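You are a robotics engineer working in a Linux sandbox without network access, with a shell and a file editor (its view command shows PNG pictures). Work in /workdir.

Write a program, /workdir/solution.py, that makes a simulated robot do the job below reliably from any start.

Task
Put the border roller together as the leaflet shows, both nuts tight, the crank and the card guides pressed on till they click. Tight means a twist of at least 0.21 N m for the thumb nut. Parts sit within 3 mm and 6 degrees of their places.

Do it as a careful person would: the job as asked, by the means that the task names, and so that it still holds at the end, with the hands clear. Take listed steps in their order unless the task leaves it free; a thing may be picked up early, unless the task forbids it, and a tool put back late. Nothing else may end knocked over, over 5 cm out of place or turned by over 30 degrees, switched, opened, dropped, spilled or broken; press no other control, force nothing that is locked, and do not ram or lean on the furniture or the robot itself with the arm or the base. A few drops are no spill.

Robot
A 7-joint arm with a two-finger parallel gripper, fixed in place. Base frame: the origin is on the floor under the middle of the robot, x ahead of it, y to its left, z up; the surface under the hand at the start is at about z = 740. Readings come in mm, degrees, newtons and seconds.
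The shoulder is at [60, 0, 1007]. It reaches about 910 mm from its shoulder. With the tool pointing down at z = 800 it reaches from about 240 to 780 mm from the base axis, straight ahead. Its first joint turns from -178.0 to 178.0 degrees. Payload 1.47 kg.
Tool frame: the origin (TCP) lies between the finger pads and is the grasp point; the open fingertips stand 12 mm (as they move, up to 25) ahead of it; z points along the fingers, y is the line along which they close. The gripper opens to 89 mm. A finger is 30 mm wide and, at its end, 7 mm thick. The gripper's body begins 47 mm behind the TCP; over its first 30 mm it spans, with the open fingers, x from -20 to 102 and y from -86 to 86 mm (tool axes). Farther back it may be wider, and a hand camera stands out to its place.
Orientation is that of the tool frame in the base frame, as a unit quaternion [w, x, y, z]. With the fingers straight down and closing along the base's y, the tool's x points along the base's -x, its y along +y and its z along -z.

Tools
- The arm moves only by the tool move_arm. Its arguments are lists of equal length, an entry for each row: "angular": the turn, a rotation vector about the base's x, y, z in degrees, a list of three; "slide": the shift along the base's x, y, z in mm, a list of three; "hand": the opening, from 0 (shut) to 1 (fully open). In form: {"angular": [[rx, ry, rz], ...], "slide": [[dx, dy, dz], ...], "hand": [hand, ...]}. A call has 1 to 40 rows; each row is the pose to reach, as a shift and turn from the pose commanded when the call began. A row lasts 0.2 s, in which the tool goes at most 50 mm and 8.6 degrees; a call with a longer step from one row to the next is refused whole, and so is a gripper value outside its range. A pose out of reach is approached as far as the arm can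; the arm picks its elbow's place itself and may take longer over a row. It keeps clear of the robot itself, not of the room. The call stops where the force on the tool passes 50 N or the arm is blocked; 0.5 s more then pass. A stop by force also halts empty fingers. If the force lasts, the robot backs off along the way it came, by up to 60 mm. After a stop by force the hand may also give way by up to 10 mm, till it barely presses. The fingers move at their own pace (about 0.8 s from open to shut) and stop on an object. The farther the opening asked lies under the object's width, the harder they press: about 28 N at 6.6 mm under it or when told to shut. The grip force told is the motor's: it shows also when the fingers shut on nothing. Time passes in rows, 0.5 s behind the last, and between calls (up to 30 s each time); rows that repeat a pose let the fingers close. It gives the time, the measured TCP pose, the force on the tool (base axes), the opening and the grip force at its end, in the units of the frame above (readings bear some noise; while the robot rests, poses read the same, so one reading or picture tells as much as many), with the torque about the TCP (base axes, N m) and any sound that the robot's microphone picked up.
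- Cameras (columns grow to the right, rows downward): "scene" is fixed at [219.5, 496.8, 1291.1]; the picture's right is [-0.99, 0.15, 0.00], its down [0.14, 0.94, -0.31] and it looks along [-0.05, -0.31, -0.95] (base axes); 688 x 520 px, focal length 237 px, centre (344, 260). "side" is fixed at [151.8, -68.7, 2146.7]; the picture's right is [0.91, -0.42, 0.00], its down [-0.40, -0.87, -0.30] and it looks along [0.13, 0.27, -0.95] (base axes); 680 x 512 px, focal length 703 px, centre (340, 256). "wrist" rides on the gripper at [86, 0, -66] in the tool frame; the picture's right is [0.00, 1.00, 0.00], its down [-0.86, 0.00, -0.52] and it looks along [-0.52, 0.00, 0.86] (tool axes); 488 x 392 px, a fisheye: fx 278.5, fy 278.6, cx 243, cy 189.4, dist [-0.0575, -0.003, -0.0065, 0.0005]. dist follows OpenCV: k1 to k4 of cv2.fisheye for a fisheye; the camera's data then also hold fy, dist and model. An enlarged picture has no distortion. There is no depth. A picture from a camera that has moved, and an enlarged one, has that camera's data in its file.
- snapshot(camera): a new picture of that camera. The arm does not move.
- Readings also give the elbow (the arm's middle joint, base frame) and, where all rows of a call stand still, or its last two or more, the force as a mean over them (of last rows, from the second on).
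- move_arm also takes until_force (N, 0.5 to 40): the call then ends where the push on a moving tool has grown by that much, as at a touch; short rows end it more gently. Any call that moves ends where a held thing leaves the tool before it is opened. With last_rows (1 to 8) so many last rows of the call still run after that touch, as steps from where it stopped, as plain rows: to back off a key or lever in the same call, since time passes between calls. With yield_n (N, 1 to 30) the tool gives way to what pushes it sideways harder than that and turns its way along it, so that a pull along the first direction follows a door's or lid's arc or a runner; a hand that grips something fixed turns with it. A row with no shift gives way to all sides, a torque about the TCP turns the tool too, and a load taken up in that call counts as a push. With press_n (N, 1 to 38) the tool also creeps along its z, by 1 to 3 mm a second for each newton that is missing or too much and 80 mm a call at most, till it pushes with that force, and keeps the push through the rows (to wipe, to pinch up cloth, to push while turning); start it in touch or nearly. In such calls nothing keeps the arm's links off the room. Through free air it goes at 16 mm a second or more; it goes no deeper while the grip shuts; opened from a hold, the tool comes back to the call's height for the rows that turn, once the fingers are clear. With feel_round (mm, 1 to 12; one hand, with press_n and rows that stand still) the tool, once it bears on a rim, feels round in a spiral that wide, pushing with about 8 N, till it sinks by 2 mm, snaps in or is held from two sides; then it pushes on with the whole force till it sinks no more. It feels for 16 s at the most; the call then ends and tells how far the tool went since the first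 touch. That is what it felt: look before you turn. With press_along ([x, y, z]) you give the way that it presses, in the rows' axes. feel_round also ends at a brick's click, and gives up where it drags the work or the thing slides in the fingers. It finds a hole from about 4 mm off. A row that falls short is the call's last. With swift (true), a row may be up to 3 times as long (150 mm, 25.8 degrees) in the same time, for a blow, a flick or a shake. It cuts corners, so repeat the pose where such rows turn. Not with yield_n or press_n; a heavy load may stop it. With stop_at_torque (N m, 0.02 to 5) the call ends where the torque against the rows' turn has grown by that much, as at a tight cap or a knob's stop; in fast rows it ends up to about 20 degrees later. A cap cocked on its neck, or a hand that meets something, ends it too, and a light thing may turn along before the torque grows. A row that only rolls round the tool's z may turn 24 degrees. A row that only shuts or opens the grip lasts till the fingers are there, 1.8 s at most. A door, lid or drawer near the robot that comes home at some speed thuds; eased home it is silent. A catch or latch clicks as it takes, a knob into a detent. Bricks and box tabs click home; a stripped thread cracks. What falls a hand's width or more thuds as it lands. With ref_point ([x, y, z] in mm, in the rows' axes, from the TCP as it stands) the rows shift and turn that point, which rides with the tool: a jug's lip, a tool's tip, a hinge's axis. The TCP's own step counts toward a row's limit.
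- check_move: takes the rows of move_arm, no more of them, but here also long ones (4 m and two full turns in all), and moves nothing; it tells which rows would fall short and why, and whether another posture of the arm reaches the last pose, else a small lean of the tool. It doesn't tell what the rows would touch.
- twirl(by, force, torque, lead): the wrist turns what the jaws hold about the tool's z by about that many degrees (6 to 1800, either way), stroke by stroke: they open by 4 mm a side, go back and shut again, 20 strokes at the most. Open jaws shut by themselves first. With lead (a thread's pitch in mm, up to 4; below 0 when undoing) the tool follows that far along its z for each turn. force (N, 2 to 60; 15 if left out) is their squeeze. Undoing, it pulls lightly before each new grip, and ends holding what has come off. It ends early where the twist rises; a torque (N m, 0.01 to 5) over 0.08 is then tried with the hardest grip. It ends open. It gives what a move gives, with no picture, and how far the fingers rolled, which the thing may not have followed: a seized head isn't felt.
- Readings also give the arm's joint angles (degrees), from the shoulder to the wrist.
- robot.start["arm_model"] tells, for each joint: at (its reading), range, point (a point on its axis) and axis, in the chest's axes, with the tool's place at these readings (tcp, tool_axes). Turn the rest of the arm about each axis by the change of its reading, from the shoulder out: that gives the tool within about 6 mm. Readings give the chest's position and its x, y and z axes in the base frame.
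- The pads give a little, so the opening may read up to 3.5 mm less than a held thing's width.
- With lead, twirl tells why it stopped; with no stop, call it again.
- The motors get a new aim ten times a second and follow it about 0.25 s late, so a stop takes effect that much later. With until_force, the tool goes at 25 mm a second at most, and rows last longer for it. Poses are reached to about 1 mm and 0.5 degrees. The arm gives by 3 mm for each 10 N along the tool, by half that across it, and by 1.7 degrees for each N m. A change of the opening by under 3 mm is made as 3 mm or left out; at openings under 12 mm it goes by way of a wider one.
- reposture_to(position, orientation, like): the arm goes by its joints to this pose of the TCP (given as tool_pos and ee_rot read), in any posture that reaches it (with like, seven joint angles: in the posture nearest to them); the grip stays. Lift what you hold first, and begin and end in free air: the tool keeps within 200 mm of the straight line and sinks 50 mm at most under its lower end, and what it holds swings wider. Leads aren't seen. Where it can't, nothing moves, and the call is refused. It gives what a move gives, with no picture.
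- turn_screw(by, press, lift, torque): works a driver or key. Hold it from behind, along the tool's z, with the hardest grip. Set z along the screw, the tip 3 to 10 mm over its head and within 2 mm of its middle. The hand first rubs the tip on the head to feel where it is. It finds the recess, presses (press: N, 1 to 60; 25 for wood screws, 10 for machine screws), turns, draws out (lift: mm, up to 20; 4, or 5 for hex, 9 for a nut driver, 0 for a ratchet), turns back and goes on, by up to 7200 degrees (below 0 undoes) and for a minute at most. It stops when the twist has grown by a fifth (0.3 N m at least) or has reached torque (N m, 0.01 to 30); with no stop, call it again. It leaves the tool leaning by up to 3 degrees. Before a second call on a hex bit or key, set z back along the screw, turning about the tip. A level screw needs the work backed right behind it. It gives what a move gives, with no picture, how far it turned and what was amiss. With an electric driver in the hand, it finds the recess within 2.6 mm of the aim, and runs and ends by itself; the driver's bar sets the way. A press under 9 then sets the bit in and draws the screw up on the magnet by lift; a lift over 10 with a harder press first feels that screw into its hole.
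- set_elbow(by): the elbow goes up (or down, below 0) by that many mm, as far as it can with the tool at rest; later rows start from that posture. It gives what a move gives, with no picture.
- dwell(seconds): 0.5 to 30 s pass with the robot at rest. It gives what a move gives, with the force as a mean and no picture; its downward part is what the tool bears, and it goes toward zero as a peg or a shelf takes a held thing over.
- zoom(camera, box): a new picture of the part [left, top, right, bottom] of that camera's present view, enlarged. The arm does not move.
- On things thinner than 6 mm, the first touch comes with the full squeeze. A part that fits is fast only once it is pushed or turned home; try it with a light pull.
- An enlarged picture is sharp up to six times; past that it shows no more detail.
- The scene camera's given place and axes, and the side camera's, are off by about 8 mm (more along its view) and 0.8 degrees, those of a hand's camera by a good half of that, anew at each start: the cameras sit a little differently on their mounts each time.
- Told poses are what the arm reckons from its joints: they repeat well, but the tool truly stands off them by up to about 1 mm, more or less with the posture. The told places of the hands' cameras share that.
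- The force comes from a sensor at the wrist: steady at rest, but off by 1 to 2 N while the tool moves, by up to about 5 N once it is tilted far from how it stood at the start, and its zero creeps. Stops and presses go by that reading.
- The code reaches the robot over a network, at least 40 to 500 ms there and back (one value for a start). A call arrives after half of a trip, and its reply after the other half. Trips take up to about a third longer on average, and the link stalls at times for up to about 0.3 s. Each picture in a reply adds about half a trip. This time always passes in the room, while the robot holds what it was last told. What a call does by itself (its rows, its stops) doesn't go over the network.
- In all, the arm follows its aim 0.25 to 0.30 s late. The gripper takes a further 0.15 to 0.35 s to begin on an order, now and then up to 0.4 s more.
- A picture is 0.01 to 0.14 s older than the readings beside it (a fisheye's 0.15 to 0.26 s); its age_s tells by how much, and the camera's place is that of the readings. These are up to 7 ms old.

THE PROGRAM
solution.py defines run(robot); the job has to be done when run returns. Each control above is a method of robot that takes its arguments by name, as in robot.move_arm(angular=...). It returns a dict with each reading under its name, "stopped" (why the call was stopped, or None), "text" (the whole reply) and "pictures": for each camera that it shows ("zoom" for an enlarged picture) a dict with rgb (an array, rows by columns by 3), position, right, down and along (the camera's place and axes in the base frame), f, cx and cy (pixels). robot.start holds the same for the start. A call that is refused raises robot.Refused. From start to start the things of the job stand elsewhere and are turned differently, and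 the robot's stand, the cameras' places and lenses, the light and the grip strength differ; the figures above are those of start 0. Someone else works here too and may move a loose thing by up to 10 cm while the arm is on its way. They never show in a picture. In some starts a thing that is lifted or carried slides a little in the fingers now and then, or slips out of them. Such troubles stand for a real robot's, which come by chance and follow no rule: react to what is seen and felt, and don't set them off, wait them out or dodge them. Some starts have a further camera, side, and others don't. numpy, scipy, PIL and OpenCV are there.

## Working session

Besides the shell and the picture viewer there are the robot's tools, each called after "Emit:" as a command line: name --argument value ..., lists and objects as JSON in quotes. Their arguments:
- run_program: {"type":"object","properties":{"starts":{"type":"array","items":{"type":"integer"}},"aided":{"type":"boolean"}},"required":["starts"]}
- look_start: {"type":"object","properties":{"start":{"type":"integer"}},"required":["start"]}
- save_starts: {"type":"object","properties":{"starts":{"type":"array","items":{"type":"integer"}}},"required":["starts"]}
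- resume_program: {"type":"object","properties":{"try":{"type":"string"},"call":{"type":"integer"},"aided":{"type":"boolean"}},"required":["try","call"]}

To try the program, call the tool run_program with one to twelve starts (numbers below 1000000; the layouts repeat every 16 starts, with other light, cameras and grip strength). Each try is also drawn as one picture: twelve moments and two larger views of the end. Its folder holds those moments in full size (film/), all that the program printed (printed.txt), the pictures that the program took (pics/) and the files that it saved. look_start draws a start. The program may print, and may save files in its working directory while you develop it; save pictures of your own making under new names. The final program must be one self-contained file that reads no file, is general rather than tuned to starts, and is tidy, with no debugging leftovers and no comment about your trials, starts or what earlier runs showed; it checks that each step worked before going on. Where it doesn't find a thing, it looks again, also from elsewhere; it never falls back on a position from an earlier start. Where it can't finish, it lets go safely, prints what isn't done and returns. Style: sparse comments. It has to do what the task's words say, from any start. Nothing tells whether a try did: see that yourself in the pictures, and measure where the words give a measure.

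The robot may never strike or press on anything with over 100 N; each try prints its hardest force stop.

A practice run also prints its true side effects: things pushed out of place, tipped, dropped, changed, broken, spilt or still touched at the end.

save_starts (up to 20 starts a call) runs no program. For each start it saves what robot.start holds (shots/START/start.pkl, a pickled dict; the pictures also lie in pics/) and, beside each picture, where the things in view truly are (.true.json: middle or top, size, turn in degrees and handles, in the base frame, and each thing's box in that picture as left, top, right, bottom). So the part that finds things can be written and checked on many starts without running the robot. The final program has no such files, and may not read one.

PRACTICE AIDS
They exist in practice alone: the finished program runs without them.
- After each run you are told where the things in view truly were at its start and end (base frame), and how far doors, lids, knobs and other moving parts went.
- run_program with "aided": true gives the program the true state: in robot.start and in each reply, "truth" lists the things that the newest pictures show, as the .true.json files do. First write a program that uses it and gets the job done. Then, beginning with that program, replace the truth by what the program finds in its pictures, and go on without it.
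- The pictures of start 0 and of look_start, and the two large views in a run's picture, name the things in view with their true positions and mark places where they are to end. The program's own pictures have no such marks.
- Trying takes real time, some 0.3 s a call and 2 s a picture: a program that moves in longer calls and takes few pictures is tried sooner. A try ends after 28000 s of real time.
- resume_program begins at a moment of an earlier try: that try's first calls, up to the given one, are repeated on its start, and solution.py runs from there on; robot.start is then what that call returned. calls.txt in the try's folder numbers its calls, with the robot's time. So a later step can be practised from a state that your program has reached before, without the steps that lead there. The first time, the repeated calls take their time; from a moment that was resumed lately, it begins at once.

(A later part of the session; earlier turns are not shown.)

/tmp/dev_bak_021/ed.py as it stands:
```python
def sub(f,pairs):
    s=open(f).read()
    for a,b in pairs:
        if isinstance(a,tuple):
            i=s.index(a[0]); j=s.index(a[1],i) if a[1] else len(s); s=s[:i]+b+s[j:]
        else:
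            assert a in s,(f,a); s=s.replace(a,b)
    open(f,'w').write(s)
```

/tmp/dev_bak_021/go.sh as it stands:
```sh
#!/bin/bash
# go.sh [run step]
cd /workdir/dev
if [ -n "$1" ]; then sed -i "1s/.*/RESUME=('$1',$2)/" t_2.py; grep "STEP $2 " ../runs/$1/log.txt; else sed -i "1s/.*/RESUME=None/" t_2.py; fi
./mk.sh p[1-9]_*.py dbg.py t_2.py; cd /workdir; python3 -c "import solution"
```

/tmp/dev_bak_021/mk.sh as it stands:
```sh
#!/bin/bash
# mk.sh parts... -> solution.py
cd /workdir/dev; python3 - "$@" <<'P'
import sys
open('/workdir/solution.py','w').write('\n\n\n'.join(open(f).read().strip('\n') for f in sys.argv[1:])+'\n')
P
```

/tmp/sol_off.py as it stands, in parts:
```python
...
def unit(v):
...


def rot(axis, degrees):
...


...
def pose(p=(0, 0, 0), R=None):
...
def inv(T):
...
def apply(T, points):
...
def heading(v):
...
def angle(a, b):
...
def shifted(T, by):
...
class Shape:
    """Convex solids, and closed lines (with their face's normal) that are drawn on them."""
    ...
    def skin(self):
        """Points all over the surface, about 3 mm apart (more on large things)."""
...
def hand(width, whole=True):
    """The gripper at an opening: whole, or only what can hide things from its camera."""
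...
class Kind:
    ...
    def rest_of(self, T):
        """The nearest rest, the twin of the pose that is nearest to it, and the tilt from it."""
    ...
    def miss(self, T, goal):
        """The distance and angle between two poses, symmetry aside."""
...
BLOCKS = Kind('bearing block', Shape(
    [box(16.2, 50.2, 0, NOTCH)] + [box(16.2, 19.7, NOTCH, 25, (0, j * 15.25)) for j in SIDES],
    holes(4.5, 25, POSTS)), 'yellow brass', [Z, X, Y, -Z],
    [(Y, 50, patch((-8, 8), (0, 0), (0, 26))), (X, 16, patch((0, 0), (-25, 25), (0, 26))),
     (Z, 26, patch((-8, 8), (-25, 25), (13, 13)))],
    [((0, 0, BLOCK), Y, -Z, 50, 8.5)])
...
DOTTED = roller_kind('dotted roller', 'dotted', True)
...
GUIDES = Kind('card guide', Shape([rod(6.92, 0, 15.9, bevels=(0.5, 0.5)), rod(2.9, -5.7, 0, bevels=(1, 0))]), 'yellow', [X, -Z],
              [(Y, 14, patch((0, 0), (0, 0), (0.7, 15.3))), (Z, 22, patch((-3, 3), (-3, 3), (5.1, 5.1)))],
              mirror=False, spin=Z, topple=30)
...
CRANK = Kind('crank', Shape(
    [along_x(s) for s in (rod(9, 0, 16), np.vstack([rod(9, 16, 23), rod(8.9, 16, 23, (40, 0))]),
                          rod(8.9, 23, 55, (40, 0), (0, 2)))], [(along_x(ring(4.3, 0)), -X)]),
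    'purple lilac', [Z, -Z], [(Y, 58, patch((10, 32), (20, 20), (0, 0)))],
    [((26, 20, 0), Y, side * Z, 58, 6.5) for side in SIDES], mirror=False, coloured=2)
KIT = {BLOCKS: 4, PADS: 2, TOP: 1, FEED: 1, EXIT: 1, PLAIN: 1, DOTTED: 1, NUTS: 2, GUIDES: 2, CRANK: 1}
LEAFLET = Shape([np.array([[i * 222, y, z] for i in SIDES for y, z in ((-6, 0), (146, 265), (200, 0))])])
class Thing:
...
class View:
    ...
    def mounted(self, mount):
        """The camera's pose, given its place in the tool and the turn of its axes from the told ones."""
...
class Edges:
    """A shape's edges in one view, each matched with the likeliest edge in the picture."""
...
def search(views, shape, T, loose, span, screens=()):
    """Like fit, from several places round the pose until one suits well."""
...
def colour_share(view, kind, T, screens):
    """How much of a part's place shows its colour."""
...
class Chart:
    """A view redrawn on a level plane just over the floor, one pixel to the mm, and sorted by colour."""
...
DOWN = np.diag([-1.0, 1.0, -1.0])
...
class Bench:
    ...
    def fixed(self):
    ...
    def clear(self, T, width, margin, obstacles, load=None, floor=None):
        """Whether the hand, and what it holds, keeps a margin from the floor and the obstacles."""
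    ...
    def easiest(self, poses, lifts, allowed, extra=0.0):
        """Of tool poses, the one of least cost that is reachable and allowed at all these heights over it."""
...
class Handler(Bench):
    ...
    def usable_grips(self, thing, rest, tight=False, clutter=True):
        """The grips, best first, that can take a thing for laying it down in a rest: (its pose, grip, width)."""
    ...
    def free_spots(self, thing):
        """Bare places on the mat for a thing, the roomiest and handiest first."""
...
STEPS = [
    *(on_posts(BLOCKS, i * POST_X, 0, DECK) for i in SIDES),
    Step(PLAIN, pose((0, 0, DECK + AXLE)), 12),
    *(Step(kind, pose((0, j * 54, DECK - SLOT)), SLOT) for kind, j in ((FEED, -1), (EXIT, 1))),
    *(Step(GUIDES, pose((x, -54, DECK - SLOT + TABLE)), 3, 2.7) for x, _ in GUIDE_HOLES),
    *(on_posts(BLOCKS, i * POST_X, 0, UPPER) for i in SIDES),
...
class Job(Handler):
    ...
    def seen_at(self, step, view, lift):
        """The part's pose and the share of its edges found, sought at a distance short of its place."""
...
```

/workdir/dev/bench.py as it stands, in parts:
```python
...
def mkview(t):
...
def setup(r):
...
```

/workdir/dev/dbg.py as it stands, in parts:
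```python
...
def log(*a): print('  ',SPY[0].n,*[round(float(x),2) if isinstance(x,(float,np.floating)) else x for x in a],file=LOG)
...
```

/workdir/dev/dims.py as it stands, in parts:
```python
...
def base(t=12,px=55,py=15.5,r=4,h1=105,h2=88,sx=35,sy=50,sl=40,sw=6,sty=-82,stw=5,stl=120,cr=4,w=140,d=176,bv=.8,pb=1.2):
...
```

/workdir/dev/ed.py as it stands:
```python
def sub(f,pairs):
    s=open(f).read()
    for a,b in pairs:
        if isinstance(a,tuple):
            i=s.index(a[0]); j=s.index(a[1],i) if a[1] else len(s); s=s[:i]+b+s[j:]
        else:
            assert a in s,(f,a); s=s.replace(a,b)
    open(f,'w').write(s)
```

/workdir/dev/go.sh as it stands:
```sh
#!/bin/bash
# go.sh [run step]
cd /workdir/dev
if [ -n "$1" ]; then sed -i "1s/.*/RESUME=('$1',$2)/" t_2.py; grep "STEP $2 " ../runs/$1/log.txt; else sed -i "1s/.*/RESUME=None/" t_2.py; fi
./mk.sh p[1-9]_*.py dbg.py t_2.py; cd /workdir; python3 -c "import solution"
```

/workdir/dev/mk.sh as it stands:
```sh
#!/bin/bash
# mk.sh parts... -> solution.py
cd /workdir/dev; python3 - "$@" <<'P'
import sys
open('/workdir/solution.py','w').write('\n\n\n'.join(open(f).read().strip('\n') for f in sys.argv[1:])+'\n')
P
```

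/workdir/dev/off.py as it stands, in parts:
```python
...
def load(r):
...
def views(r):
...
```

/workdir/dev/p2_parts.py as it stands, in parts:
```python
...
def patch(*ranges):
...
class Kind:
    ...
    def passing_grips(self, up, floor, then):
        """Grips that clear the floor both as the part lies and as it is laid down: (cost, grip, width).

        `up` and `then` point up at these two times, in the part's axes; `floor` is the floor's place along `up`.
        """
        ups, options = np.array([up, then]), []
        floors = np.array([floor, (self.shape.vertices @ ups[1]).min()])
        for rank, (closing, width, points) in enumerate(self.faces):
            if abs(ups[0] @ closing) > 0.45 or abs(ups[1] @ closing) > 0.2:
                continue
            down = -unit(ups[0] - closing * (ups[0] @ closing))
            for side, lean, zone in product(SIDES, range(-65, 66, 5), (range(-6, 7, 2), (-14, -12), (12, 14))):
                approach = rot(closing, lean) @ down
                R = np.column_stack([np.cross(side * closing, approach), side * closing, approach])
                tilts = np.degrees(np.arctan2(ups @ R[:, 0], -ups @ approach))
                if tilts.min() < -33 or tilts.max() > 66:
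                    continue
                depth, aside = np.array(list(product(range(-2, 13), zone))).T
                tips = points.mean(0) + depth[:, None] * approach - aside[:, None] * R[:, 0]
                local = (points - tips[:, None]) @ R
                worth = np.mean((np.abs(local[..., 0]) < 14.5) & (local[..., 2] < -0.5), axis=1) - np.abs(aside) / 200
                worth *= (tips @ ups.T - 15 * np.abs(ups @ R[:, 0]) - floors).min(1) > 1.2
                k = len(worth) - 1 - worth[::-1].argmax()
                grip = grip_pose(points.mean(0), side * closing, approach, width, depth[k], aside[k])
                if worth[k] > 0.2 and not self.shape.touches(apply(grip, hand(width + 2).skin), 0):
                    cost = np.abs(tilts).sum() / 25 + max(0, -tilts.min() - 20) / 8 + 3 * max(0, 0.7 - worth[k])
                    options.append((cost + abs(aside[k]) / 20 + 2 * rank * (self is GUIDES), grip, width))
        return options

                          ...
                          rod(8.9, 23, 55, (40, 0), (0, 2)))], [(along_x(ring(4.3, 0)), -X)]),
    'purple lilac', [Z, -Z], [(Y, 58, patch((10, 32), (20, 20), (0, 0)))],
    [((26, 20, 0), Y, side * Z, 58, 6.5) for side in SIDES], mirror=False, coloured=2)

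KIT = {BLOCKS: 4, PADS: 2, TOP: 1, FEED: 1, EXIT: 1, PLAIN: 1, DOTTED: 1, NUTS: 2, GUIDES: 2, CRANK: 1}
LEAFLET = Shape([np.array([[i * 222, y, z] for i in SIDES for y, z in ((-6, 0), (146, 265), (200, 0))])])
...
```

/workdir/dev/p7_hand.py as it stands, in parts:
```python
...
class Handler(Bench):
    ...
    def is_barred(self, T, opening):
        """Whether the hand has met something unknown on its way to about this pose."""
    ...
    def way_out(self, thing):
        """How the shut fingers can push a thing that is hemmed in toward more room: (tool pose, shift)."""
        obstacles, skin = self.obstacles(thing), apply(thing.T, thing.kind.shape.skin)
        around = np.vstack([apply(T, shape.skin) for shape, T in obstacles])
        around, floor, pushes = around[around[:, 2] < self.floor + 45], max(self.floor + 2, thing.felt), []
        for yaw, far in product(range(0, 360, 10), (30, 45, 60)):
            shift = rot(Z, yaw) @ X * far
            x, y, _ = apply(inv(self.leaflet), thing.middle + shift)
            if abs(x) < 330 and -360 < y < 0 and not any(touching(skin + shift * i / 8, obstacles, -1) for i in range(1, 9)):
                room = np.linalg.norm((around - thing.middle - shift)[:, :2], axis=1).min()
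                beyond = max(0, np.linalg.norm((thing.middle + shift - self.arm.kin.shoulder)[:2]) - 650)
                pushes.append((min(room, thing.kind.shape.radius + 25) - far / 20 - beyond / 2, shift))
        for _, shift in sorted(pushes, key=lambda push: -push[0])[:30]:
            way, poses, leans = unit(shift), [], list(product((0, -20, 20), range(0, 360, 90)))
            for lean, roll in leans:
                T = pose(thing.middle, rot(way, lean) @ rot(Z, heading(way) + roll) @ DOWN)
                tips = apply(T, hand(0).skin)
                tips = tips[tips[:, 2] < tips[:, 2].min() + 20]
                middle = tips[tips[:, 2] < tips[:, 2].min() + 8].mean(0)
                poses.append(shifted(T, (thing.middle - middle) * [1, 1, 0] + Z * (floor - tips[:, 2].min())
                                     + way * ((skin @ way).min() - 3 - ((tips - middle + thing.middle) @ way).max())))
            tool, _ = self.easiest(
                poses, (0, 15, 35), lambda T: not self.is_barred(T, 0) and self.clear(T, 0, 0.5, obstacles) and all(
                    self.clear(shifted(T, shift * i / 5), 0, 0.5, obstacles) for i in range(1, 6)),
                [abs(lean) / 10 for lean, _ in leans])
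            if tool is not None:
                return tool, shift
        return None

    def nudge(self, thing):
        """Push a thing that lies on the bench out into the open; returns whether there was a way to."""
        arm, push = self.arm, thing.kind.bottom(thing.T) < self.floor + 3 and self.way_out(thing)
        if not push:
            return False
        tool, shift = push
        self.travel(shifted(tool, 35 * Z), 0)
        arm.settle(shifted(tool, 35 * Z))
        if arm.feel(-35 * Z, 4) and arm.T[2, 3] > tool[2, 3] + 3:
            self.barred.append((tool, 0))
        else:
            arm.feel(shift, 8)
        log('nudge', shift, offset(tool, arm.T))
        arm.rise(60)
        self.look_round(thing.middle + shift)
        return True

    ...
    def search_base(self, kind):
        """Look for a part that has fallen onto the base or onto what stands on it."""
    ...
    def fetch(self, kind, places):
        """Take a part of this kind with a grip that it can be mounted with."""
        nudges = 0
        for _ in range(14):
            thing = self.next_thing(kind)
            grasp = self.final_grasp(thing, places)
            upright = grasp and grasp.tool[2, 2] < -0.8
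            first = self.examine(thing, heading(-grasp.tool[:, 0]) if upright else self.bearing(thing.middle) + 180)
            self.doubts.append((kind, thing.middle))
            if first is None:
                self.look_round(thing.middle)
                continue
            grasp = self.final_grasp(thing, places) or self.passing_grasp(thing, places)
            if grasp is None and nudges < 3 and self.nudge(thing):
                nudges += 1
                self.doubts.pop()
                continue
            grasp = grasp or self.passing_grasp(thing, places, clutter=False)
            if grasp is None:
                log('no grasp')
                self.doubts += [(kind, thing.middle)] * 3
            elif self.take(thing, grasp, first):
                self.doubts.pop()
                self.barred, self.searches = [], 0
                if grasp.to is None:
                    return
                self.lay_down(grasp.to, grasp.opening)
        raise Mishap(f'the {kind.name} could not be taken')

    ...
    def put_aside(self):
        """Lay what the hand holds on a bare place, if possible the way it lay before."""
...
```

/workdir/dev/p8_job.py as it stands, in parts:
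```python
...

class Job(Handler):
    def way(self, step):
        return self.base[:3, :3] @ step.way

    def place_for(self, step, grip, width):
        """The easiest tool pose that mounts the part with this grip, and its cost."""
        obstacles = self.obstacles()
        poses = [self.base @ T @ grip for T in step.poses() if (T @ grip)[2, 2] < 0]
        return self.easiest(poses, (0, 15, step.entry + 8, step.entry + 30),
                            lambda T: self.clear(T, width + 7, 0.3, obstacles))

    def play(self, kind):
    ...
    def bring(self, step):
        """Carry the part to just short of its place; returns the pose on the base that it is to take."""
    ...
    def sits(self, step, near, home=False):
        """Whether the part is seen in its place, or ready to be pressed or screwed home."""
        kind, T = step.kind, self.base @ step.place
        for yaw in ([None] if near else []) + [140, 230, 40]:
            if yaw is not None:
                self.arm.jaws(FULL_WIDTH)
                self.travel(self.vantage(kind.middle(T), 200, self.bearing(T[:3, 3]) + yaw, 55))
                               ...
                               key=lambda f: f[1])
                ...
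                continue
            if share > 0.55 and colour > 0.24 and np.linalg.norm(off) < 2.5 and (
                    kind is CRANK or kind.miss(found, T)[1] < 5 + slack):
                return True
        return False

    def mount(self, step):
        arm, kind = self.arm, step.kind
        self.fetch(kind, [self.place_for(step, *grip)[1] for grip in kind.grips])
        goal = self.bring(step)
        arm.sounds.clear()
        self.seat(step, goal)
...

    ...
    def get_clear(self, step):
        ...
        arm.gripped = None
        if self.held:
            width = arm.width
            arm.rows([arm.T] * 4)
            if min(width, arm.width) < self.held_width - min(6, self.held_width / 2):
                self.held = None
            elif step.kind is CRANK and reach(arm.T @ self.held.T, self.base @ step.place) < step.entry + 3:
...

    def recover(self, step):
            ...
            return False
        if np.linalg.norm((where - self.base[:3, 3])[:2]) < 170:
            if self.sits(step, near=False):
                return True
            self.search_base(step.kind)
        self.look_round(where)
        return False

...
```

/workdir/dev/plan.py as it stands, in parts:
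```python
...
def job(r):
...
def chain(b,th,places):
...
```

View /tmp/m.png

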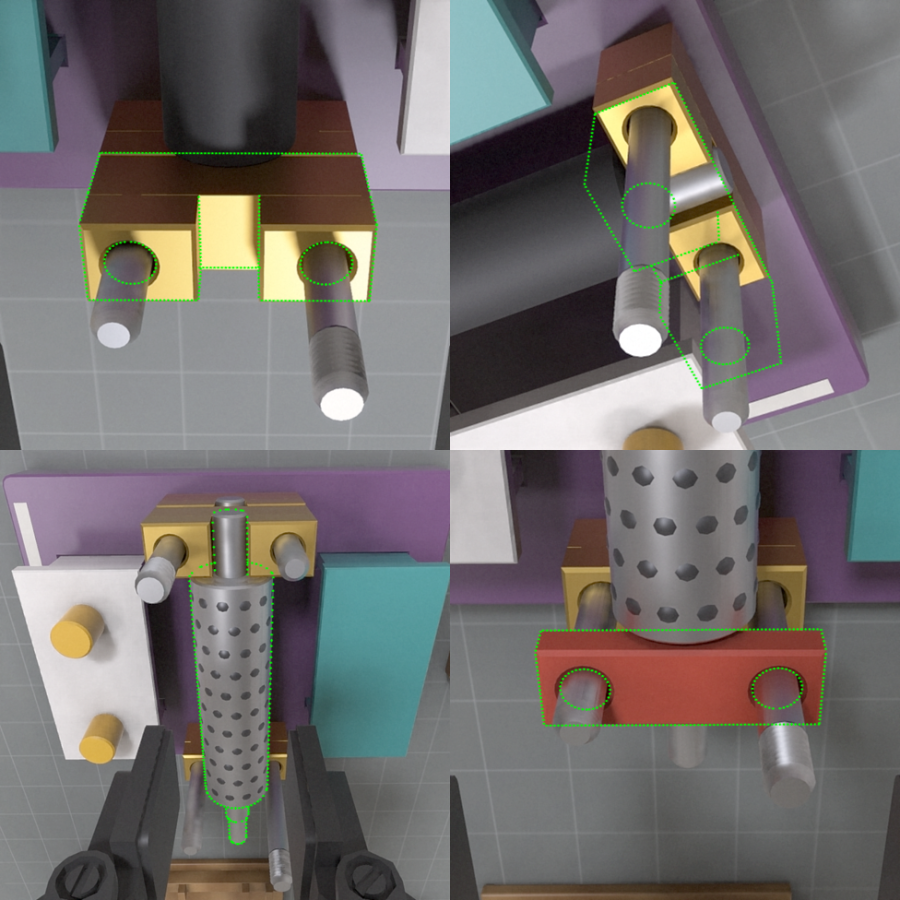

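```bash
cd /workdir/runs && python3 - <<'E'
import glob,re,collections
d=collections.defaultdict(list)
for f in glob.glob('0[12]*/log.txt'):
    if int(f[:3])<17: continue
    k=-1
    for l in open(f):
        if l.startswith('STEP'): k=int(l.split()[1])
        m=re.search(r'sits (\S+) ([\d.]+) ([\d.]+) \[',l)
        if m: d[k].append((float(m[2]),float(m[3]),m[1],f[:-8]))
for k in sorted(d):
    v=sorted(d[k]); print(k,len(v),[(a,b,c) +((e,) if a<0.7 else ()) for a,b,c,e in v[:6]],'colour min',sorted(x[1] for x in v)[:4])
E
cat > /tmp/h.py <<'E'
import sys; sys.path.insert(0,'/workdir/dev')
from bench import *
import collections
def one(r):
    cv2.setNumThreads(1)
    b,_=setup(r); V,_=views(r); N=pickle.load(open(f'/workdir/runs/{r}/notes.pkl','rb')); out=[]
    calls={}
    for i in range(16):
        f=f'/workdir/runs/{r}/state{i}.pkl'
        if os.path.exists(f): s=pickle.load(open(f,'rb')); calls[i]=(s['call'],s['base'])
    for name,ns,T,tag in N:
        if tag not in('sits','base'): continue
        i=max(k for k,(c,_) in calls.items() if c<ns[0]) if any(c<ns[0] for c,_ in calls.values()) else None
        if i is None or i+1 not in calls or i>=15: continue
        v=V[ns[0]]; b.base=calls[i+1][1]; b.mounted=[(s.kind,s.place) for s in STEPS[:i+(tag=='sits')]]
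        step=STEPS[i+1]; k=step.kind
        slack=step.entry-4 if k is CRANK else step.proud
        if Edges(v,k.shape,b.base@step.place,3,b.fixed()).count<40: continue
        found,share=max((b.seen_at(step,v,l) for l in np.arange(0,slack+2,4)),key=lambda f:f[1])
        out.append((i+1,round(share,2),round(colour_share(v,k,found,b.fixed()),2)))
    return out
with Pool(2) as p: res=sum(p.map(one,sys.argv[1:]),[])
d=collections.defaultdict(list)
for i,s,c in res: d[i].append((s,c))
for i in sorted(d): print(i,len(d[i]),sorted(d[i])[::-1][:6])
E
OMP_NUM_THREADS=1 python3 /tmp/h.py 021_start{1,7,9} 019_start{6,8,10,11}
```

```text
-1 3 [(0.44, 0.0, '140', '020_start13'), (0.51, 0.0, '40', '020_start13'), (0.54, 0.0, '230', '020_start13')] colour min [0.0, 0.0, 0.0]
0 14 [(0.95, 0.39, 'None'), (0.96, 0.37, 'None'), (0.97, 0.36, 'None'), (0.97, 0.84, 'None'), (0.98, 0.36, 'None'), (0.98, 0.84, 'None')] colour min [0.36, 0.36, 0.37, 0.39]
1 14 [(0.95, 0.86, 'None'), (0.97, 0.4, 'None'), (0.97, 0.85, 'None'), (0.98, 0.35, 'None'), (0.98, 0.35, 'None'), (0.98, 0.81, 'None')] colour min [0.35, 0.35, 0.35, 0.35]
2 14 [(0.81, 0.97, 'None'), (0.85, 0.98, 'None'), (0.86, 0.97, 'None'), (0.87, 0.94, 'None'), (0.89, 0.94, 'None'), (0.89, 0.95, 'None')] colour min [0.93, 0.93, 0.93, 0.94]
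3 15 [(0.87, 1.0, 'None'), (0.9, 1.0, 'None'), (0.9, 1.0, 'None'), (0.93, 1.0, 'None'), (0.94, 1.0, 'None'), (0.94, 1.0, 'None')] colour min [1.0, 1.0, 1.0, 1.0]
4 12 [(0.98, 1.0, 'None'), (0.99, 0.95, 'None'), (0.99, 0.98, 'None'), (0.99, 0.98, 'None'), (0.99, 0.98, 'None'), (0.99, 0.99, 'None')] colour min [0.95, 0.95, 0.98, 0.98]
5 12 [(1.0, 0.96, 'None'), (1.0, 0.98, 'None'), (1.0, 0.99, 'None'), (1.0, 1.0, 'None'), (1.0, 1.0, 'None'), (1.0, 1.0, 'None')] colour min [0.96, 0.98, 0.99, 1.0]
6 11 [(0.99, 1.0, 'None'), (1.0, 0.95, 'None'), (1.0, 1.0, 'None'), (1.0, 1.0, 'None'), (1.0, 1.0, 'None'), (1.0, 1.0, 'None')] colour min [0.95, 1.0, 1.0, 1.0]
7 11 [(0.8, 0.65, 'None'), (0.85, 0.97, 'None'), (0.94, 0.58, 'None'), (0.94, 0.64, 'None'), (0.95, 0.62, 'None'), (0.96, 0.43, 'None')] colour min [0.43, 0.45, 0.47, 0.49]
8 12 [(0.57, 0.56, '140', '022_start14'), (0.86, 0.9, '140'), (0.86, 0.96, 'None'), (0.87, 0.96, 'None'), (0.88, 0.8, '140'), (0.89, 0.96, 'None')] colour min [0.52, 0.56, 0.69, 0.69]
9 12 [(0.65, 0.94, 'None', '019_start1'), (0.78, 0.9, 'None'), (0.78, 0.93, 'None'), (0.79, 0.96, 'None'), (0.79, 0.96, 'None'), (0.83, 0.93, 'None')] colour min [0.9, 0.92, 0.93, 0.93]
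10 16 [(0.46, 0.0, '140', '019_start13'), (0.53, 0.0, '40', '019_start13'), (0.69, 0.0, '230', '019_start13'), (0.85, 0.81, '140'), (0.85, 0.82, '140'), (0.86, 0.9, 'None')] colour min [0.0, 0.0, 0.0, 0.81]
11 11 [(0.89, 0.91, 'None'), (0.92, 0.9, 'None'), (0.92, 0.91, 'None'), (0.92, 0.92, 'None'), (0.93, 0.88, 'None'), (0.93, 0.93, 'None')] colour min [0.88, 0.9, 0.91, 0.91]
12 10 [(0.83, 0.91, 'None'), (0.87, 0.83, 'None'), (0.87, 0.92, 'None'), (0.88, 0.95, 'None'), (0.89, 0.94, 'None'), (0.94, 0.94, 'None')] colour min [0.83, 0.89, 0.89, 0.9]
13 15 [(0.95, 0.96, 'None'), (0.97, 0.98, '230'), (0.97, 1.0, 'None'), (0.98, 1.0, '140'), (0.98, 1.0, 'None'), (0.99, 0.98, 'None')] colour min [0.96, 0.98, 0.98, 0.98]
14 10 [(0.98, 0.96, 'None'), (0.99, 0.99, 'None'), (0.99, 0.99, 'None'), (0.99, 0.99, 'None'), (0.99, 1.0, 'None'), (1.0, 0.96, 'None')] colour min [0.96, 0.96, 0.96, 0.98]
15 8 [(0.67, 0.43, '140', '019_start1'), (0.69, 0.42, '140', '019_start1'), (0.7, 0.4, '140'), (0.71, 0.25, '140'), (0.72, 0.42, '140'), (0.72, 0.69, 'None')] colour min [0.25, 0.27, 0.4, 0.42]
1 14 [(0.24, 0.78), (0.17, 0.7), (0.13, 0.71), (0.12, 0.74), (0.11, 0.0), (0.1, 0.91)]
2 20 [(0.28, 0.02), (0.24, 0.97), (0.22, 0.43), (0.2, 0.37), (0.19, 0.58), (0.19, 0.02)]
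3 14 [(0.33, 0.54), (0.28, 0.98), (0.27, 0.96), (0.23, 0.42), (0.22, 0.93), (0.22, 0.52)]
4 7 [(0.19, 0.0), (0.14, 0.0), (0.13, 0.0), (0.12, 0.0), (0.11, 0.0), (0.09, 0.22)]
6 6 [(0.33, 0.35), (0.3, 0.0), (0.24, 0.0), (0.21, 0.24), (0.2, 0.19), (0.18, 0.0)]
7 7 [(0.35, 0.32), (0.27, 0.46), (0.27, 0.45), (0.22, 0.28), (0.22, 0.2), (0.18, 0.17)]
8 8 [(0.54, 0.62), (0.51, 0.79), (0.42, 0.73), (0.41, 0.7), (0.4, 0.71), (0.34, 0.74)]
9 18 [(0.46, 0.98), (0.46, 0.98), (0.46, 0.83), (0.32, 0.79), (0.29, 0.56), (0.28, 0.24)]
10 15 [(0.52, 0.0), (0.51, 0.0), (0.5, 0.04), (0.49, 0.02), (0.47, 0.0), (0.42, 0.0)]
11 10 [(0.71, 0.02), (0.68, 0.0), (0.62, 0.0), (0.58, 0.0), (0.57, 0.0), (0.51, 0.0)]
12 15 [(0.88, 0.18), (0.83, 0.13), (0.77, 0.19), (0.76, 0.07), (0.72, 0.18), (0.4, 0.24)]
13 15 [(0.23, 0.35), (0.22, 0.32), (0.21, 0.17), (0.2, 0.47), (0.2, 0.31), (0.18, 0.49)]
14 6 [(0.23, 0.41), (0.21, 0.44), (0.18, 0.85), (0.17, 0.71), (0.16, 0.6), (0.11, 0.35)]
15 8 [(0.55, 0.0), (0.47, 0.0), (0.36, 0.0), (0.31, 0.0), (0.3, 0.0), (0.29, 0.0)]
```

```bash
cd /workdir/dev && cat > /tmp/e.py <<'E'
import sys; sys.path.insert(0,'/workdir/dev')
from ed import sub
sub('p8_job.py',[
("""            if share > 0.55 and colour > 0.24 and np.linalg.norm(off) < 2.5 and (
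                    kind is CRANK or kind.miss(found, T)[1] < 5 + slack):
""","""            seen = share > (0.58 if kind in (DOTTED, CRANK) else 0.7) and colour > (0.24 if kind in (BLOCKS, CRANK) else 0.6)
            if seen and np.linalg.norm(off) < 2.5 and (kind is CRANK or kind.miss(found, T)[1] < 5 + slack):
"""),
("""        arm, kind = self.arm, step.kind
        self.fetch(kind, [self.place_for(step, *grip)[1] for grip in kind.grips])
        goal = self.bring(step)
""","""        arm, kind, self.brought = self.arm, step.kind, False
        self.fetch(kind, [self.place_for(step, *grip)[1] for grip in kind.grips])
        goal, self.brought = self.bring(step), True
"""),
("""        if np.linalg.norm((where - self.base[:3, 3])[:2]) < 170:
            if self.sits(step, near=False):
                return True
            self.search_base(step.kind)
""","""        if self.brought and self.sits(step, near=False):
            return True
        if np.linalg.norm((where - self.base[:3, 3])[:2]) < 170:
            self.search_base(step.kind)
"""),
("""        if self.held:
            self.put_aside()
            return False
""","""        if self.held:
            self.brought = False
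            self.put_aside()
            return False
"""),
("class Job(Handler):\n","class Job(Handler):\n    brought = False\n\n"),
])
sub('p7_hand.py',[
(("        for _, shift in sorted(pushes","    def nudge"),'''        for margin, (_, shift) in product((5, 2.5, 0.5), sorted(pushes, key=lambda push: -push[0])[:24]):
            way, poses, leans = unit(shift), [], list(product((0, -15, 15, -30, 30), range(0, 360, 90)))
            for lean, roll in leans:
                T = pose(R=rot(way, lean) @ rot(Z, heading(way) + roll) @ DOWN)
                tips = apply(T, hand(0).skin)
                height = tips[:, 2] - tips[:, 2].min()
                across = (thing.middle - tips[height < 8].mean(0)) * [1, 1, 0]
                behind = (skin @ way).min() - 3 - (tips[height < 20] @ way).max() - across @ way
                poses.append(shifted(T, across + behind * way + (floor - tips[:, 2].min()) * Z))

            def free(T):
                return not self.is_barred(T, 0) and all(
                    self.clear(shifted(T, shift * i / 5), 0, margin, obstacles, floor=self.floor) for i in range(6))

            tool, _ = self.easiest(poses, (0, 15, 35), free, [abs(lean) / 10 for lean, _ in leans])
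            if tool is not None:
                return tool, shift
        return None

'''),
("max(self.floor + 2, thing.felt), []","max(self.floor + 3, thing.felt), []"),
])
E
python3 /tmp/e.py && cat > /tmp/h.py <<'E'
import sys; sys.path.insert(0,'/workdir/dev')
from plan import *
b=job('021_start14')
step=STEPS[6]; places=[b.place_for(step,*g)[1] for g in GUIDES.grips]
for th in [t for t in b.things if t.kind is GUIDES][:1]:
    t=time.time(); tool,shift=b.way_out(th); print(th.middle,tool,shift,time.time()-t)
    print(apply(inv(b.leaflet),th.middle),[apply(inv(b.leaflet),c.vertices)[:,1].max() for c,_ in b.clutter])
    for T in (tool,pose([391.58,551.69,772.3],np.array([[.64,-.77,0],[-.77,-.64,0],[0,0,-1]]))):
        p=apply(inv(b.leaflet)@T,hand(0).skin); d=(p@LEAFLET.planes[0][:,:3].T+LEAFLET.planes[0][:,3]).max(1); print(d.min(),p[d.argmin()])
E
OMP_NUM_THREADS=1 python3 /tmp/h.py; ./go.sh 021_start14 6
```

```text
[410.93 528.65 752.71] [[ -0.64   0.74   0.2  387.61]
 [  0.77   0.62   0.17 548.36]
 [  0.     0.26  -0.97 774.28]
 [  0.     0.     0.     1.  ]] [ 38.57 -45.96   0.  ] 2.135709762573242
[ 22.11 -19.84   6.89] [np.float64(-402.66502552260926), np.float64(-33.17906724824911), np.float64(-151.60437815550551), np.float64(-385.9976548786722), np.float64(-151.14187707401004), np.float64(-375.7545003749647), np.float64(-45.12858252366061), np.float64(-389.4033446605936), np.float64(-176.69956239736683), np.float64(-383.4198335750437)]
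6.340997822247854 [-19.74  -9.51   6.62]
1.807984892043665 [-17.53  28.63  64.  ]
STEP 6 card guide 358 80
```

```bash
cd /workdir/dev && grep "STEP 4" ../runs/021_start15/log.txt; ./go.sh 021_start12 8
```

```text
STEP 4 exit table 186 39
STEP 8 bearing block 368 58
```

Emit:
resume_program --try "021_start12" --call 368

```text
start 12: the program ran to its end; ended at 1410 s after 262 calls; force stops 0; side effects: none; picture: runs/023_start12/film.png
truly, at the start (base frame, mm): roller base middle [507.0, 203.0, 798.0], turned -143.0 degrees; bearing block middle [430.0, 82.0, 759.0], turned 59.0 degrees; bearing block middle [276.0, 405.0, 759.0], turned -151.0 degrees; bearing block middle [155.0, 313.0, 759.0], turned -38.0 degrees; bearing block middle [193.0, 432.0, 759.0], turned -141.0 degrees; pressure pad middle [231.0, 223.0, 750.0], turned -160.0 degrees; pressure pad middle [695.0, -109.0, 750.0], turned 179.0 degrees; plain roller middle [611.0, 16.0, 766.0], turned 43.0 degrees; dotted roller middle [661.0, 51.0, 766.0], turned 43.0 degrees; feed table middle [331.0, 317.0, 766.0], turned -126.0 degrees; exit table middle [236.0, 488.0, 766.0], turned 78.0 degrees; top bridge middle [406.0, 456.0, 752.0], turned -6.0 degrees; card guide middle [413.0, 157.0, 753.0], turned 71.0 degrees; card guide middle [339.0, 101.0, 753.0], turned 106.0 degrees; thumb nut middle [714.0, 63.0, 755.0], turned 43.0 degrees; thumb nut middle [771.0, -30.0, 755.0], turned -119.0 degrees
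truly, at the end (base frame, mm): roller base middle [507.0, 203.0, 798.0], turned -143.0 degrees; bearing block middle [464.0, 170.0, 777.0], turned 38.0 degrees; bearing block middle [551.0, 237.0, 804.0], turned -142.0 degrees; bearing block middle [464.0, 170.0, 804.0], turned -142.0 degrees; bearing block middle [551.0, 237.0, 777.0], turned -143.0 degrees; pressure pad middle [551.0, 237.0, 821.0], turned -142.0 degrees; pressure pad middle [463.0, 170.0, 821.0], turned -142.0 degrees; plain roller middle [508.0, 203.0, 785.0], turned -53.0 degrees; dotted roller middle [502.0, 198.0, 811.0], turned -53.0 degrees; feed table middle [474.0, 246.0, 777.0], turned -143.0 degrees; exit table middle [540.0, 160.0, 777.0], turned 37.0 degrees; top bridge middle [507.0, 203.0, 831.0], turned -143.0 degrees; card guide middle [493.0, 261.0, 803.0], turned 47.0 degrees; card guide middle [455.0, 232.0, 803.0], turned 22.0 degrees; thumb nut middle [541.0, 250.0, 846.0], turned -18.0 degrees; thumb nut middle [474.0, 156.0, 846.0], turned 86.0 degrees
DONE
```

```bash
cd /workdir/dev && head -24 ../runs/023_start12/log.txt | cut -c1-170; grep -E "MISHAP|STOP|HEARD|crank|snap" ../runs/023_start12/log.txt | cut -c1-170; ./go.sh 021_start15 4
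```

```text
STEP 8 bearing block 368 1
   373 examine bearing block [0.77, 0.77] (2, 0.00011919548521740152) [159.46 319.69 771.12]
   377 take False lean 30 0.75 [-0.31  0.   -0.85 -0.    0.18 -0.  ] [159.65 320.55 771.13]
   380 gripped 26.9 [ 0.56  0.47  0.31 -0.41  0.09 -0.01]
   385 held [ 0.4   0.12 -0.29 -0.03  0.06  0.4 ] 0.98 [ 0.5   0.14 -0.43 -0.2   0.34  0.3 ]
   387 laid 0.09
   395 examine bearing block [0.8, 0.8] (1, 4.5682874077204395e-05) [433.77 333.99 754.13]
   401 take False lean 25 0.81 [-0.   -0.52 -0.52  0.08  0.   -0.  ] [434.49 333.78 754.12]
   407 gripped 49.9 [-0.42  0.24 -0.18 -0.22  0.05 -0.18]
   413 held [-0.61 -0.55 -0.01 -0.    0.25 -0.05] 0.97 [-0.62 -0.54 -0.   -0.01  0.38 -0.07]
   415 laid -0.13
   422 examine bearing block [0.96, 0.96] (0, 0.0001673853662903656) [595.1  -94.15 758.52]
   425 take True lean 0 0.97 [-0.15  0.08  0.    0.   -0.   -0.09] [595.02 -94.29 758.53]
   428 gripped 49.9 [-0.09 -0.18  0.08  0.08 -0.08  0.11]
   433 held [ 0.13 -0.27 -0.61  0.    0.06 -0.08] 0.99 [ 0.34 -0.28 -0.84 -0.02 -0.08 -0.11]
   434 base 0.9 [ 0.03 -0.14  0.01  0.    0.    0.01]
   436 hover 0 [-0.36 -0.23 -0.    0.05  0.08  0.25]
   437 seat 0.61 [-2.8 -1.6  6.7] []
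   441 sits None 0.98 0.59 [ 0.04 -0.42  0.41] 0.51
STEP 9 dotted roller 441 7
   446 examine dotted roller [0.6, 0.6] (0, 1.3766686389570068e-05) [660.58  51.11 766.59]
   449 take True lean 0 0.7 [ 0.11 -0.1  -0.28  2.43 -0.   -0.14] [660.58  50.95 766.3 ]
   455 gripped 25.4 [-0.02 -0.51 -0.35  0.15  0.06 -0.03]
   462 held [-0.02 -0.32 -0.16 -0.    0.1  -0.09] 0.92 [ 0.16 -0.3  -0.42  0.    0.36 -0.09]
STEP 15 crank 602 19
   607 examine crank [0.95, 0.49] (0, 8.156555026518294e-05) [730.32 130.57 754.98]
   626 seat 0.12 [-6.4 -4.8  3.9] ['snap']
STEP 4 exit table 186 39
```

Emit:
resume_program --try "021_start15" --call 186

```text
start 15: the program ran to its end; ended at 1875 s after 673 calls; force stops 0; side effects: none; picture: runs/024_start15/film.png
truly, at the start (base frame, mm): roller base middle [513.0, 298.0, 798.0], turned -80.0 degrees; bearing block middle [593.0, 540.0, 759.0], turned -116.0 degrees; bearing block middle [307.0, 516.0, 759.0], turned 31.0 degrees; bearing block middle [187.0, 550.0, 758.0], turned 161.0 degrees; bearing block middle [366.0, 635.0, 759.0], turned -59.0 degrees; pressure pad middle [703.0, 329.0, 750.0], turned -60.0 degrees; pressure pad middle [656.0, -11.0, 750.0], turned -176.0 degrees; plain roller middle [689.0, 144.0, 766.0], turned 42.0 degrees; dotted roller middle [739.0, 179.0, 766.0], turned 42.0 degrees; feed table middle [436.0, 477.0, 766.0], turned 102.0 degrees; exit table middle [236.0, 689.0, 760.0], turned -144.0 degrees; top bridge middle [462.0, 580.0, 752.0], turned -48.0 degrees; card guide middle [654.0, 340.0, 753.0], turned 172.0 degrees; card guide middle [396.0, 385.0, 753.0], turned 17.0 degrees; thumb nut middle [814.0, 84.0, 755.0], turned 78.0 degrees; thumb nut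 middle [749.0, 42.0, 755.0], turned 54.0 degrees
truly, at the end (base frame, mm): roller base middle [513.0, 297.0, 798.0], turned -80.0 degrees; bearing block middle [522.0, 243.0, 777.0], turned -80.0 degrees; bearing block middle [503.0, 352.0, 777.0], turned 100.0 degrees; bearing block middle [522.0, 243.0, 804.0], turned 99.0 degrees; bearing block middle [503.0, 351.0, 804.0], turned 99.0 degrees; pressure pad middle [504.0, 351.0, 821.0], turned 100.0 degrees; pressure pad middle [521.0, 243.0, 821.0], turned -81.0 degrees; plain roller middle [513.0, 297.0, 785.0], turned 10.0 degrees; dotted roller middle [514.0, 288.0, 811.0], turned 9.0 degrees; feed table middle [460.0, 288.0, 777.0], turned -80.0 degrees; exit table middle [566.0, 306.0, 777.0], turned -81.0 degrees; top bridge middle [513.0, 297.0, 831.0], turned 99.0 degrees; card guide middle [464.0, 265.0, 803.0], turned 26.0 degrees; card guide middle [456.0, 312.0, 803.0], turned -9.0 degrees; thumb nut middle [487.0, 348.0, 846.0], turned -25.0 degrees; thumb nut middle [539.0, 245.0, 846.0], turned 147.0 degrees
FAILED 15 Stuck('no crank is to be had')
```

```bash
cd /workdir/runs && head -24 024_start15/log.txt | cut -c1-170; echo ...; grep -E "MISHAP|STOP|HEARD|touched|no gr|moved" 024_start15/log.txt | cut -c1-170; sed -n '/STEP 15/,$p' 024_start15/log.txt | cut -c1-200 | head -50
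```

```text
STEP 4 exit table 186 1
   191 examine exit table [0.83, 0.84] (3, 0.00023135532997603576) [236.57 688.61 759.92]
   196 take False lean 65 0.69 [ 0.04 -0.71 -0.    0.    0.    0.06] [236.18 689.21 759.93]
   198 gripped 36.0 [-0.49 -0.49  0.24  0.18  0.13 -0.17]
   203 held [-0.14 -0.67 -0.04 -0.02  0.14 -0.09] 0.85 [-0.14 -0.71 -0.04 -0.11  0.16 -0.15]
   205 laid 0.65
   211 examine exit table [0.64, 0.64] (1, 0.0005054116442174315) [298.47 440.86 786.67]
   216 take False lean 55 0.61 [-0.01  0.4   0.09  0.16  0.    0.02] [298.12 440.95 786.67]
   222 gripped 44.1 [ 0.46  0.47  0.04  0.13 -0.09 -0.13]
   224 STOP move_arm stopped in row 5: the held thing left the tool; the commanded pose is now the measured one [285.0, 419.2, 905.7] 32.8
   224 HEARD thud
   224 MISHAP the part slipped out of the fingers 31 ['mount', 'fetch', 'lay_down', 'travel', 'go', 'line', 'rows', 'call']
   230 base 0.7 [ 0.06  0.09  0.03  0.    0.   -0.07]
   236 examine exit table [0.93, 0.93] (0, 0.00014993393178268027) [321.15 473.05 765.93]
   239 take True lean 0 0.97 [-0.    0.17  0.   -0.    0.    0.1 ] [321.   473.14 765.93]
   241 gripped 44.1 [ 0.15 -0.21 -0.05 -0.06  0.1  -0.22]
   248 held [-0.18 -0.11 -0.61  0.01 -0.31 -0.01] 0.88 [-0.15 -0.11 -0.66  0.03 -0.29 -0.01]
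   249 base 0.53 [ 0.34 -0.1   0.   -0.   -0.01 -0.14]
   250 hover 0 [-0.29 -0.1  -0.    0.01  0.04  0.16]
   251 seat 5.21 [-0.4 -0.1 -0.5] []
   252 felt 0.51 [-1.8  0.4  9.2] the tool went since the first touch: [-1.4, -0.6, 0.1] {'the tool went since the first touch': [-1.4, -0.6, 0.1]}
   256 sits None 0.99 0.96 [ 0.43 -0.13  1.13] 0.26
STEP 5 card guide 256 9
   261 examine card guide [0.99, 0.99] (0, 1.306022544728445e-05) [395.56 386.44 752.84]
...
   224 STOP move_arm stopped in row 5: the held thing left the tool; the commanded pose is now the measured one [285.0, 419.2, 905.7] 32.8
   224 HEARD thud
   224 MISHAP the part slipped out of the fingers 31 ['mount', 'fetch', 'lay_down', 'travel', 'go', 'line', 'rows', 'call']
   777 no grasp
   779 no grasp
STEP 15 crank 726 42
   730 examine crank [0.97, 0.97] (0, 0.00010012475505604795) [809.89 258.21 754.88]
   738 nudge [-45.96  38.57   0.  ] [59.65 -0.14  0.17 -0.06  0.1  -0.03]
   747 examine crank [0.96, 0.96] (0, 9.523690991364082e-05) [794.63 275.08 754.88]
   753 nudge [-45.96  38.57   0.  ] [60.13 -0.63  0.58 -0.04 -0.21  0.15]
   762 examine crank [0.95, 0.95] (0, 8.363931985859319e-05) [778.   292.02 754.88]
   769 nudge [-51.96  30.     0.  ] [-60.04   0.21   0.13  -0.04  -0.08   0.14]
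   777 examine crank [0.95, 0.95] (0, 0.0001047048172868399) [762.82 305.92 754.88]
   777 no grasp
   779 examine crank [0.95, 0.95] (0, 9.17399547802667e-05) [762.82 305.92 754.88]
   779 no grasp
Traceback (most recent call last):
  File "solution.py", line 2086, in run
    j.do(step)
    ~~~~^^^^^^
  File "solution.py", line 1972, in do
    self.mount(step)
    ~~~~~~~~~~^^^^^^
  File "solution.py", line 1910, in mount
    self.fetch(kind, [self.place_for(step, *grip)[1] for grip in kind.grips])
    ~~~~~~~~~~^^^^^^^^^^^^^^^^^^^^^^^^^^^^^^^^^^^^^^^^^^^^^^^^^^^^^^^^^^^^^^^
  File "solution.py", line 1557, in fetch
    thing = self.next_thing(kind)
  File "solution.py", line 1512, in next_thing
    raise Stuck(f'no {kind.name} is to be had')
<run_path>.Stuck: no crank is to be had
```

View /workdir/runs/024_start15/film.png

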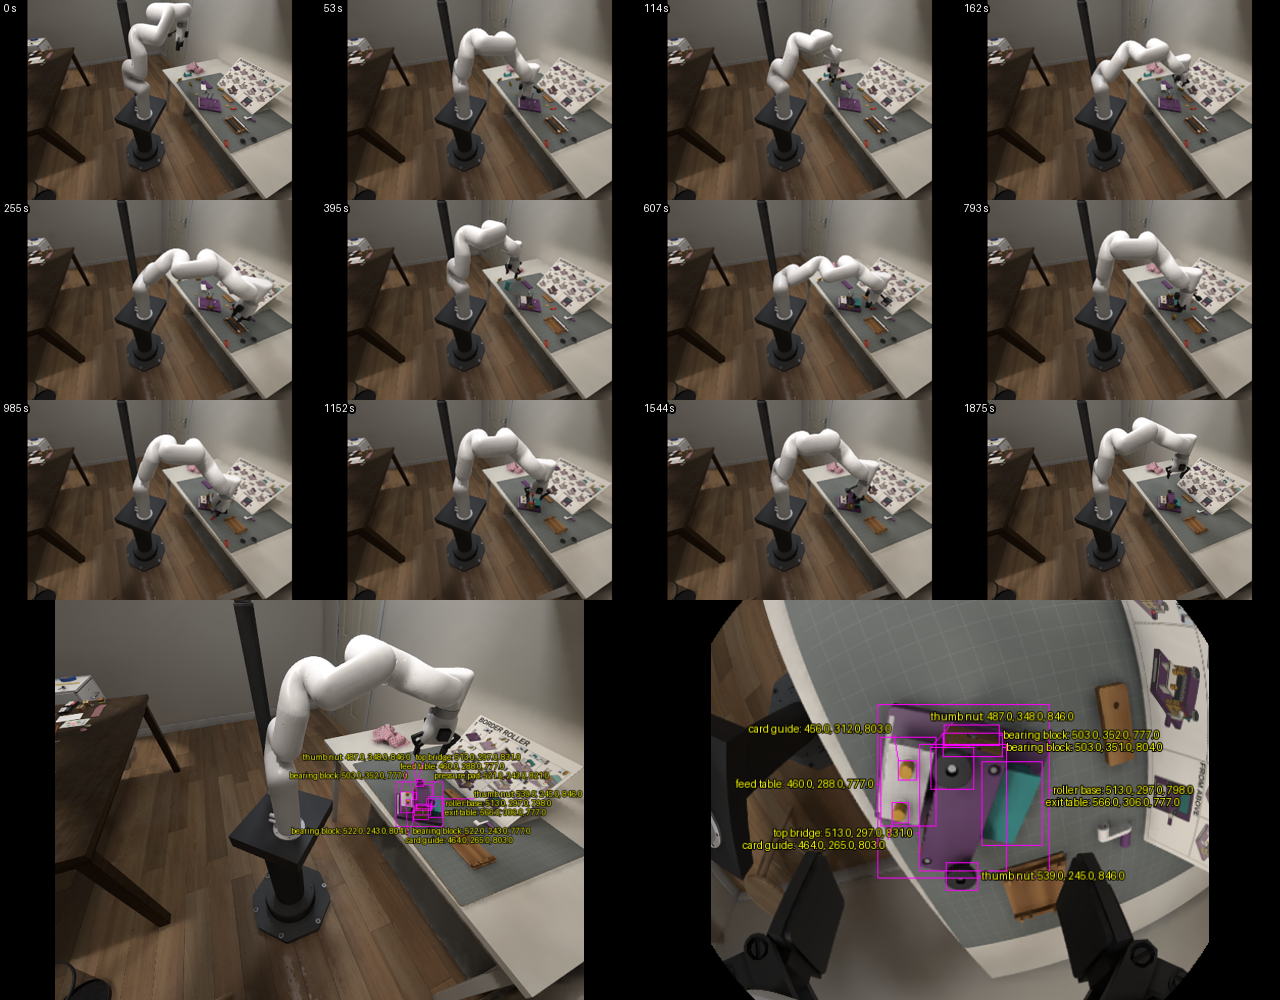

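```bash
cd /workdir/dev && cat >> plan.py <<'E'
def at(r,i,first=None):
    b,st=setup(first or r); s=pickle.load(open(f'/workdir/runs/{r}/state{i}.pkl','rb')); K={k.name:k for k in KIT}
    b.base,b.leaflet=s['base'],s['leaflet']; b.mounted=[(K[n],T) for n,T in s['mounted']]
    for n,T,m,sure in s['things']: t=Thing(K[n],T,m); t.sure=sure; b.things.append(t)
    b.clutter=[(Shape(c),np.eye(4)) for c in s['clutter']]
    b.charts=[Chart(mkview(t),b.floor,b.fixed()) for t in s['chartviews']]
    return b
E
cat > /tmp/h.py <<'E'
import sys; sys.path.insert(0,'/workdir/dev')
from plan import *
b0=job('021_start15'); print([(t.middle,t.merit) for t in b0.things if t.kind is CRANK])
b=at('024_start15',15,'021_start15')
step=STEPS[15]; places=[b.place_for(step,*g)[1] for g in CRANK.grips]; print(places)
for th in [t for t in b.things if t.kind is CRANK][:1]:
    print(th.middle,apply(inv(b.leaflet),th.middle),heading((inv(b.leaflet)@th.T)[:,0]),th.kind.rest_of(th.T)[0])
    for d in (0,1):
        if d: th.T=shifted(th.T,np.array([762.82,305.92,754.88])-th.middle)
        g=list(islice(b.usable_grips(th,0,True),5)); print(len(g),[ (w,round(angle((P@x)[:3,2],-Z))) for P,x,w in g], len(b.free_spots(th)))
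        T=th.T; t=time.time(); print(chain(b,th,places),time.time()-t); th.T=T
E
OMP_NUM_THREADS=1 python3 /tmp/h.py
```

```text
[(array([810.19, 258.68, 754.79]), 0.8186582134941878)]
[np.float64(3.4064437524486683e-06), np.float64(4.1361802827808955e-06), np.float64(3.0079804767482415e-06), np.float64(3.4627255981165503e-06)]
[810.19 258.68 754.79] [240.34 -67.18   8.87] -0.38138646116236147 0
0 [] 16
nn0F 2.894646406173706
0 [] 16
n0F 1.3161652088165283
```

```bash
cd /workdir/dev && cat > /tmp/e.py <<'E'
import sys; sys.path.insert(0,'/workdir/dev')
from ed import sub
sub('p2_parts.py',[
("""    'purple lilac', [Z, -Z], [(Y, 58, patch((10, 32), (20, 20), (0, 0)))],
""","""    'purple lilac', [Z, -Z],
    [(Y, 58, patch((10, 32), (20, 20), (0, 0))), (Y, 18, patch((28, 52), (40, 40), (0, 0))),
     (X, 23, patch((11.5, 11.5), (-6, 6), (-6, 6))), (X, 39, patch((35.5, 35.5), (34, 46), (-6, 6)))],
"""),
("2 * rank * (self is GUIDES)","2 * rank * (self in (GUIDES, CRANK))"),
])
sub('p7_hand.py',[
("""                across = (thing.middle - tips[height < 8].mean(0)) * [1, 1, 0]
                behind = (skin @ way).min() - 3 - (tips[height < 20] @ way).max() - across @ way
""","""                across = (thing.middle - tips[height < 8].mean(0)) * [1, 1, 0]
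                lane = skin[np.abs((skin - thing.middle) @ np.cross(Z, way)) < (10 if roll % 180 == 0 else 18)]
                behind = (lane @ way).min() - 3 - (tips[height < 20] @ way).max() - across @ way
"""),
("""                return not self.is_barred(T, 0) and all(
""","""                return not self.is_barred(T, 0) and self.clear(T, 0, 1, [(thing.kind.shape, thing.T)]) and all(
"""),
("        nudges = 0\n        for _ in range(14):","        nudges = 0\n        for _ in range(15):"),("nudges < 3","nudges < 4"),
])
E
python3 /tmp/e.py; OMP_NUM_THREADS=1 python3 /tmp/h.py; ls -d ../runs/01[5-9]*/state0.pkl | cut -d/ -f3 | tr '\n' ' '; cat > native.py <<'E'
import sys; sys.path.insert(0,'/workdir/dev')
from plan import *
def one(r):
    cv2.setNumThreads(1)
    b=job(r); out=r+':'
    for step in STEPS:
        kind=step.kind; c=[t for t in b.things if t.kind is kind]
        places=[b.place_for(step,*g)[1] for g in kind.grips]
        if not c: out+=f' {kind.name[:3]}?'
        else:
            th=max(c,key=lambda t:t.merit); p=th.middle; s=chain(b,th,places); b.things.remove(th)
            if s!='F': out+=f' {kind.name[:3]}:{s}'+(f'@{p[:2].round()}' if s[-1]!='F' else '')
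        if not np.isfinite(min(places)): out+=' NOPLACE'
        b.mounted.append((kind,step.place))
    return out
with Pool(2) as p:
    for o in p.imap(one,sys.argv[1:]): print(o,flush=True)
E
```

```text
[(array([810.19, 258.68, 754.79]), 0.8186582134941878)]
[np.float64(3.4064437524486683e-06), np.float64(4.1361802827808955e-06), np.float64(3.0079804767482415e-06), np.float64(3.4627255981165503e-06)]
[810.19 258.68 754.79] [240.34 -67.18   8.87] -0.38138646116236147 0
5 [(23, 20), (23, 20), (23, 25), (23, 15), (23, 20)] 16
0F 0.5272500514984131
5 [(23, 10), (23, 15), (23, 20), (23, 5), (23, 15)] 16
0F 0.4050467014312744
018_start1 018_start2 018_start3 018_start4 018_start5 019_start1 019_start10 019_start11 019_start13 019_start15 019_start6 019_start7 019_start8 019_start9 
```

```bash
cd /workdir/dev && ./go.sh && OMP_NUM_THREADS=1 timeout 550 python3 native.py 018_start{2,3,4,5} 019_start{6,8,10,11,13} 021_start{1,7,9,12,14,15} 2>&1 | tail -20
```

```text
018_start2: bea:10F car:0F car:0F bea? bea?
018_start3: car:0F bea:0F bea?
018_start4: fee:0F car:0F bea? pre:0F thu:0F cra:0F
018_start5: car:0F car:0F bea? top?
019_start6: car:0F car:0F
019_start8: car:0F thu:0F cra:0F
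019_start10: car:0F car:0F bea:10F pre:0F top:0F thu:0F
019_start11: car:0F car:0F pre:0F
019_start13: bea:0F pla? fee:0F car:0F bea? pre:0F
021_start1: car:0F car:0F pre:0F thu:0F
021_start7: car:0F car:0F bea:10F thu?
021_start9: bea:0F car:0F car:0F
021_start12: bea:0F car:0F car:0F
021_start14: bea:10F car:n0F car:0F bea? thu:0F
021_start15: bea:10F bea:10F exi:10F car:0F car:0F pre:X@[658. -12.] thu:0F cra:0F
```

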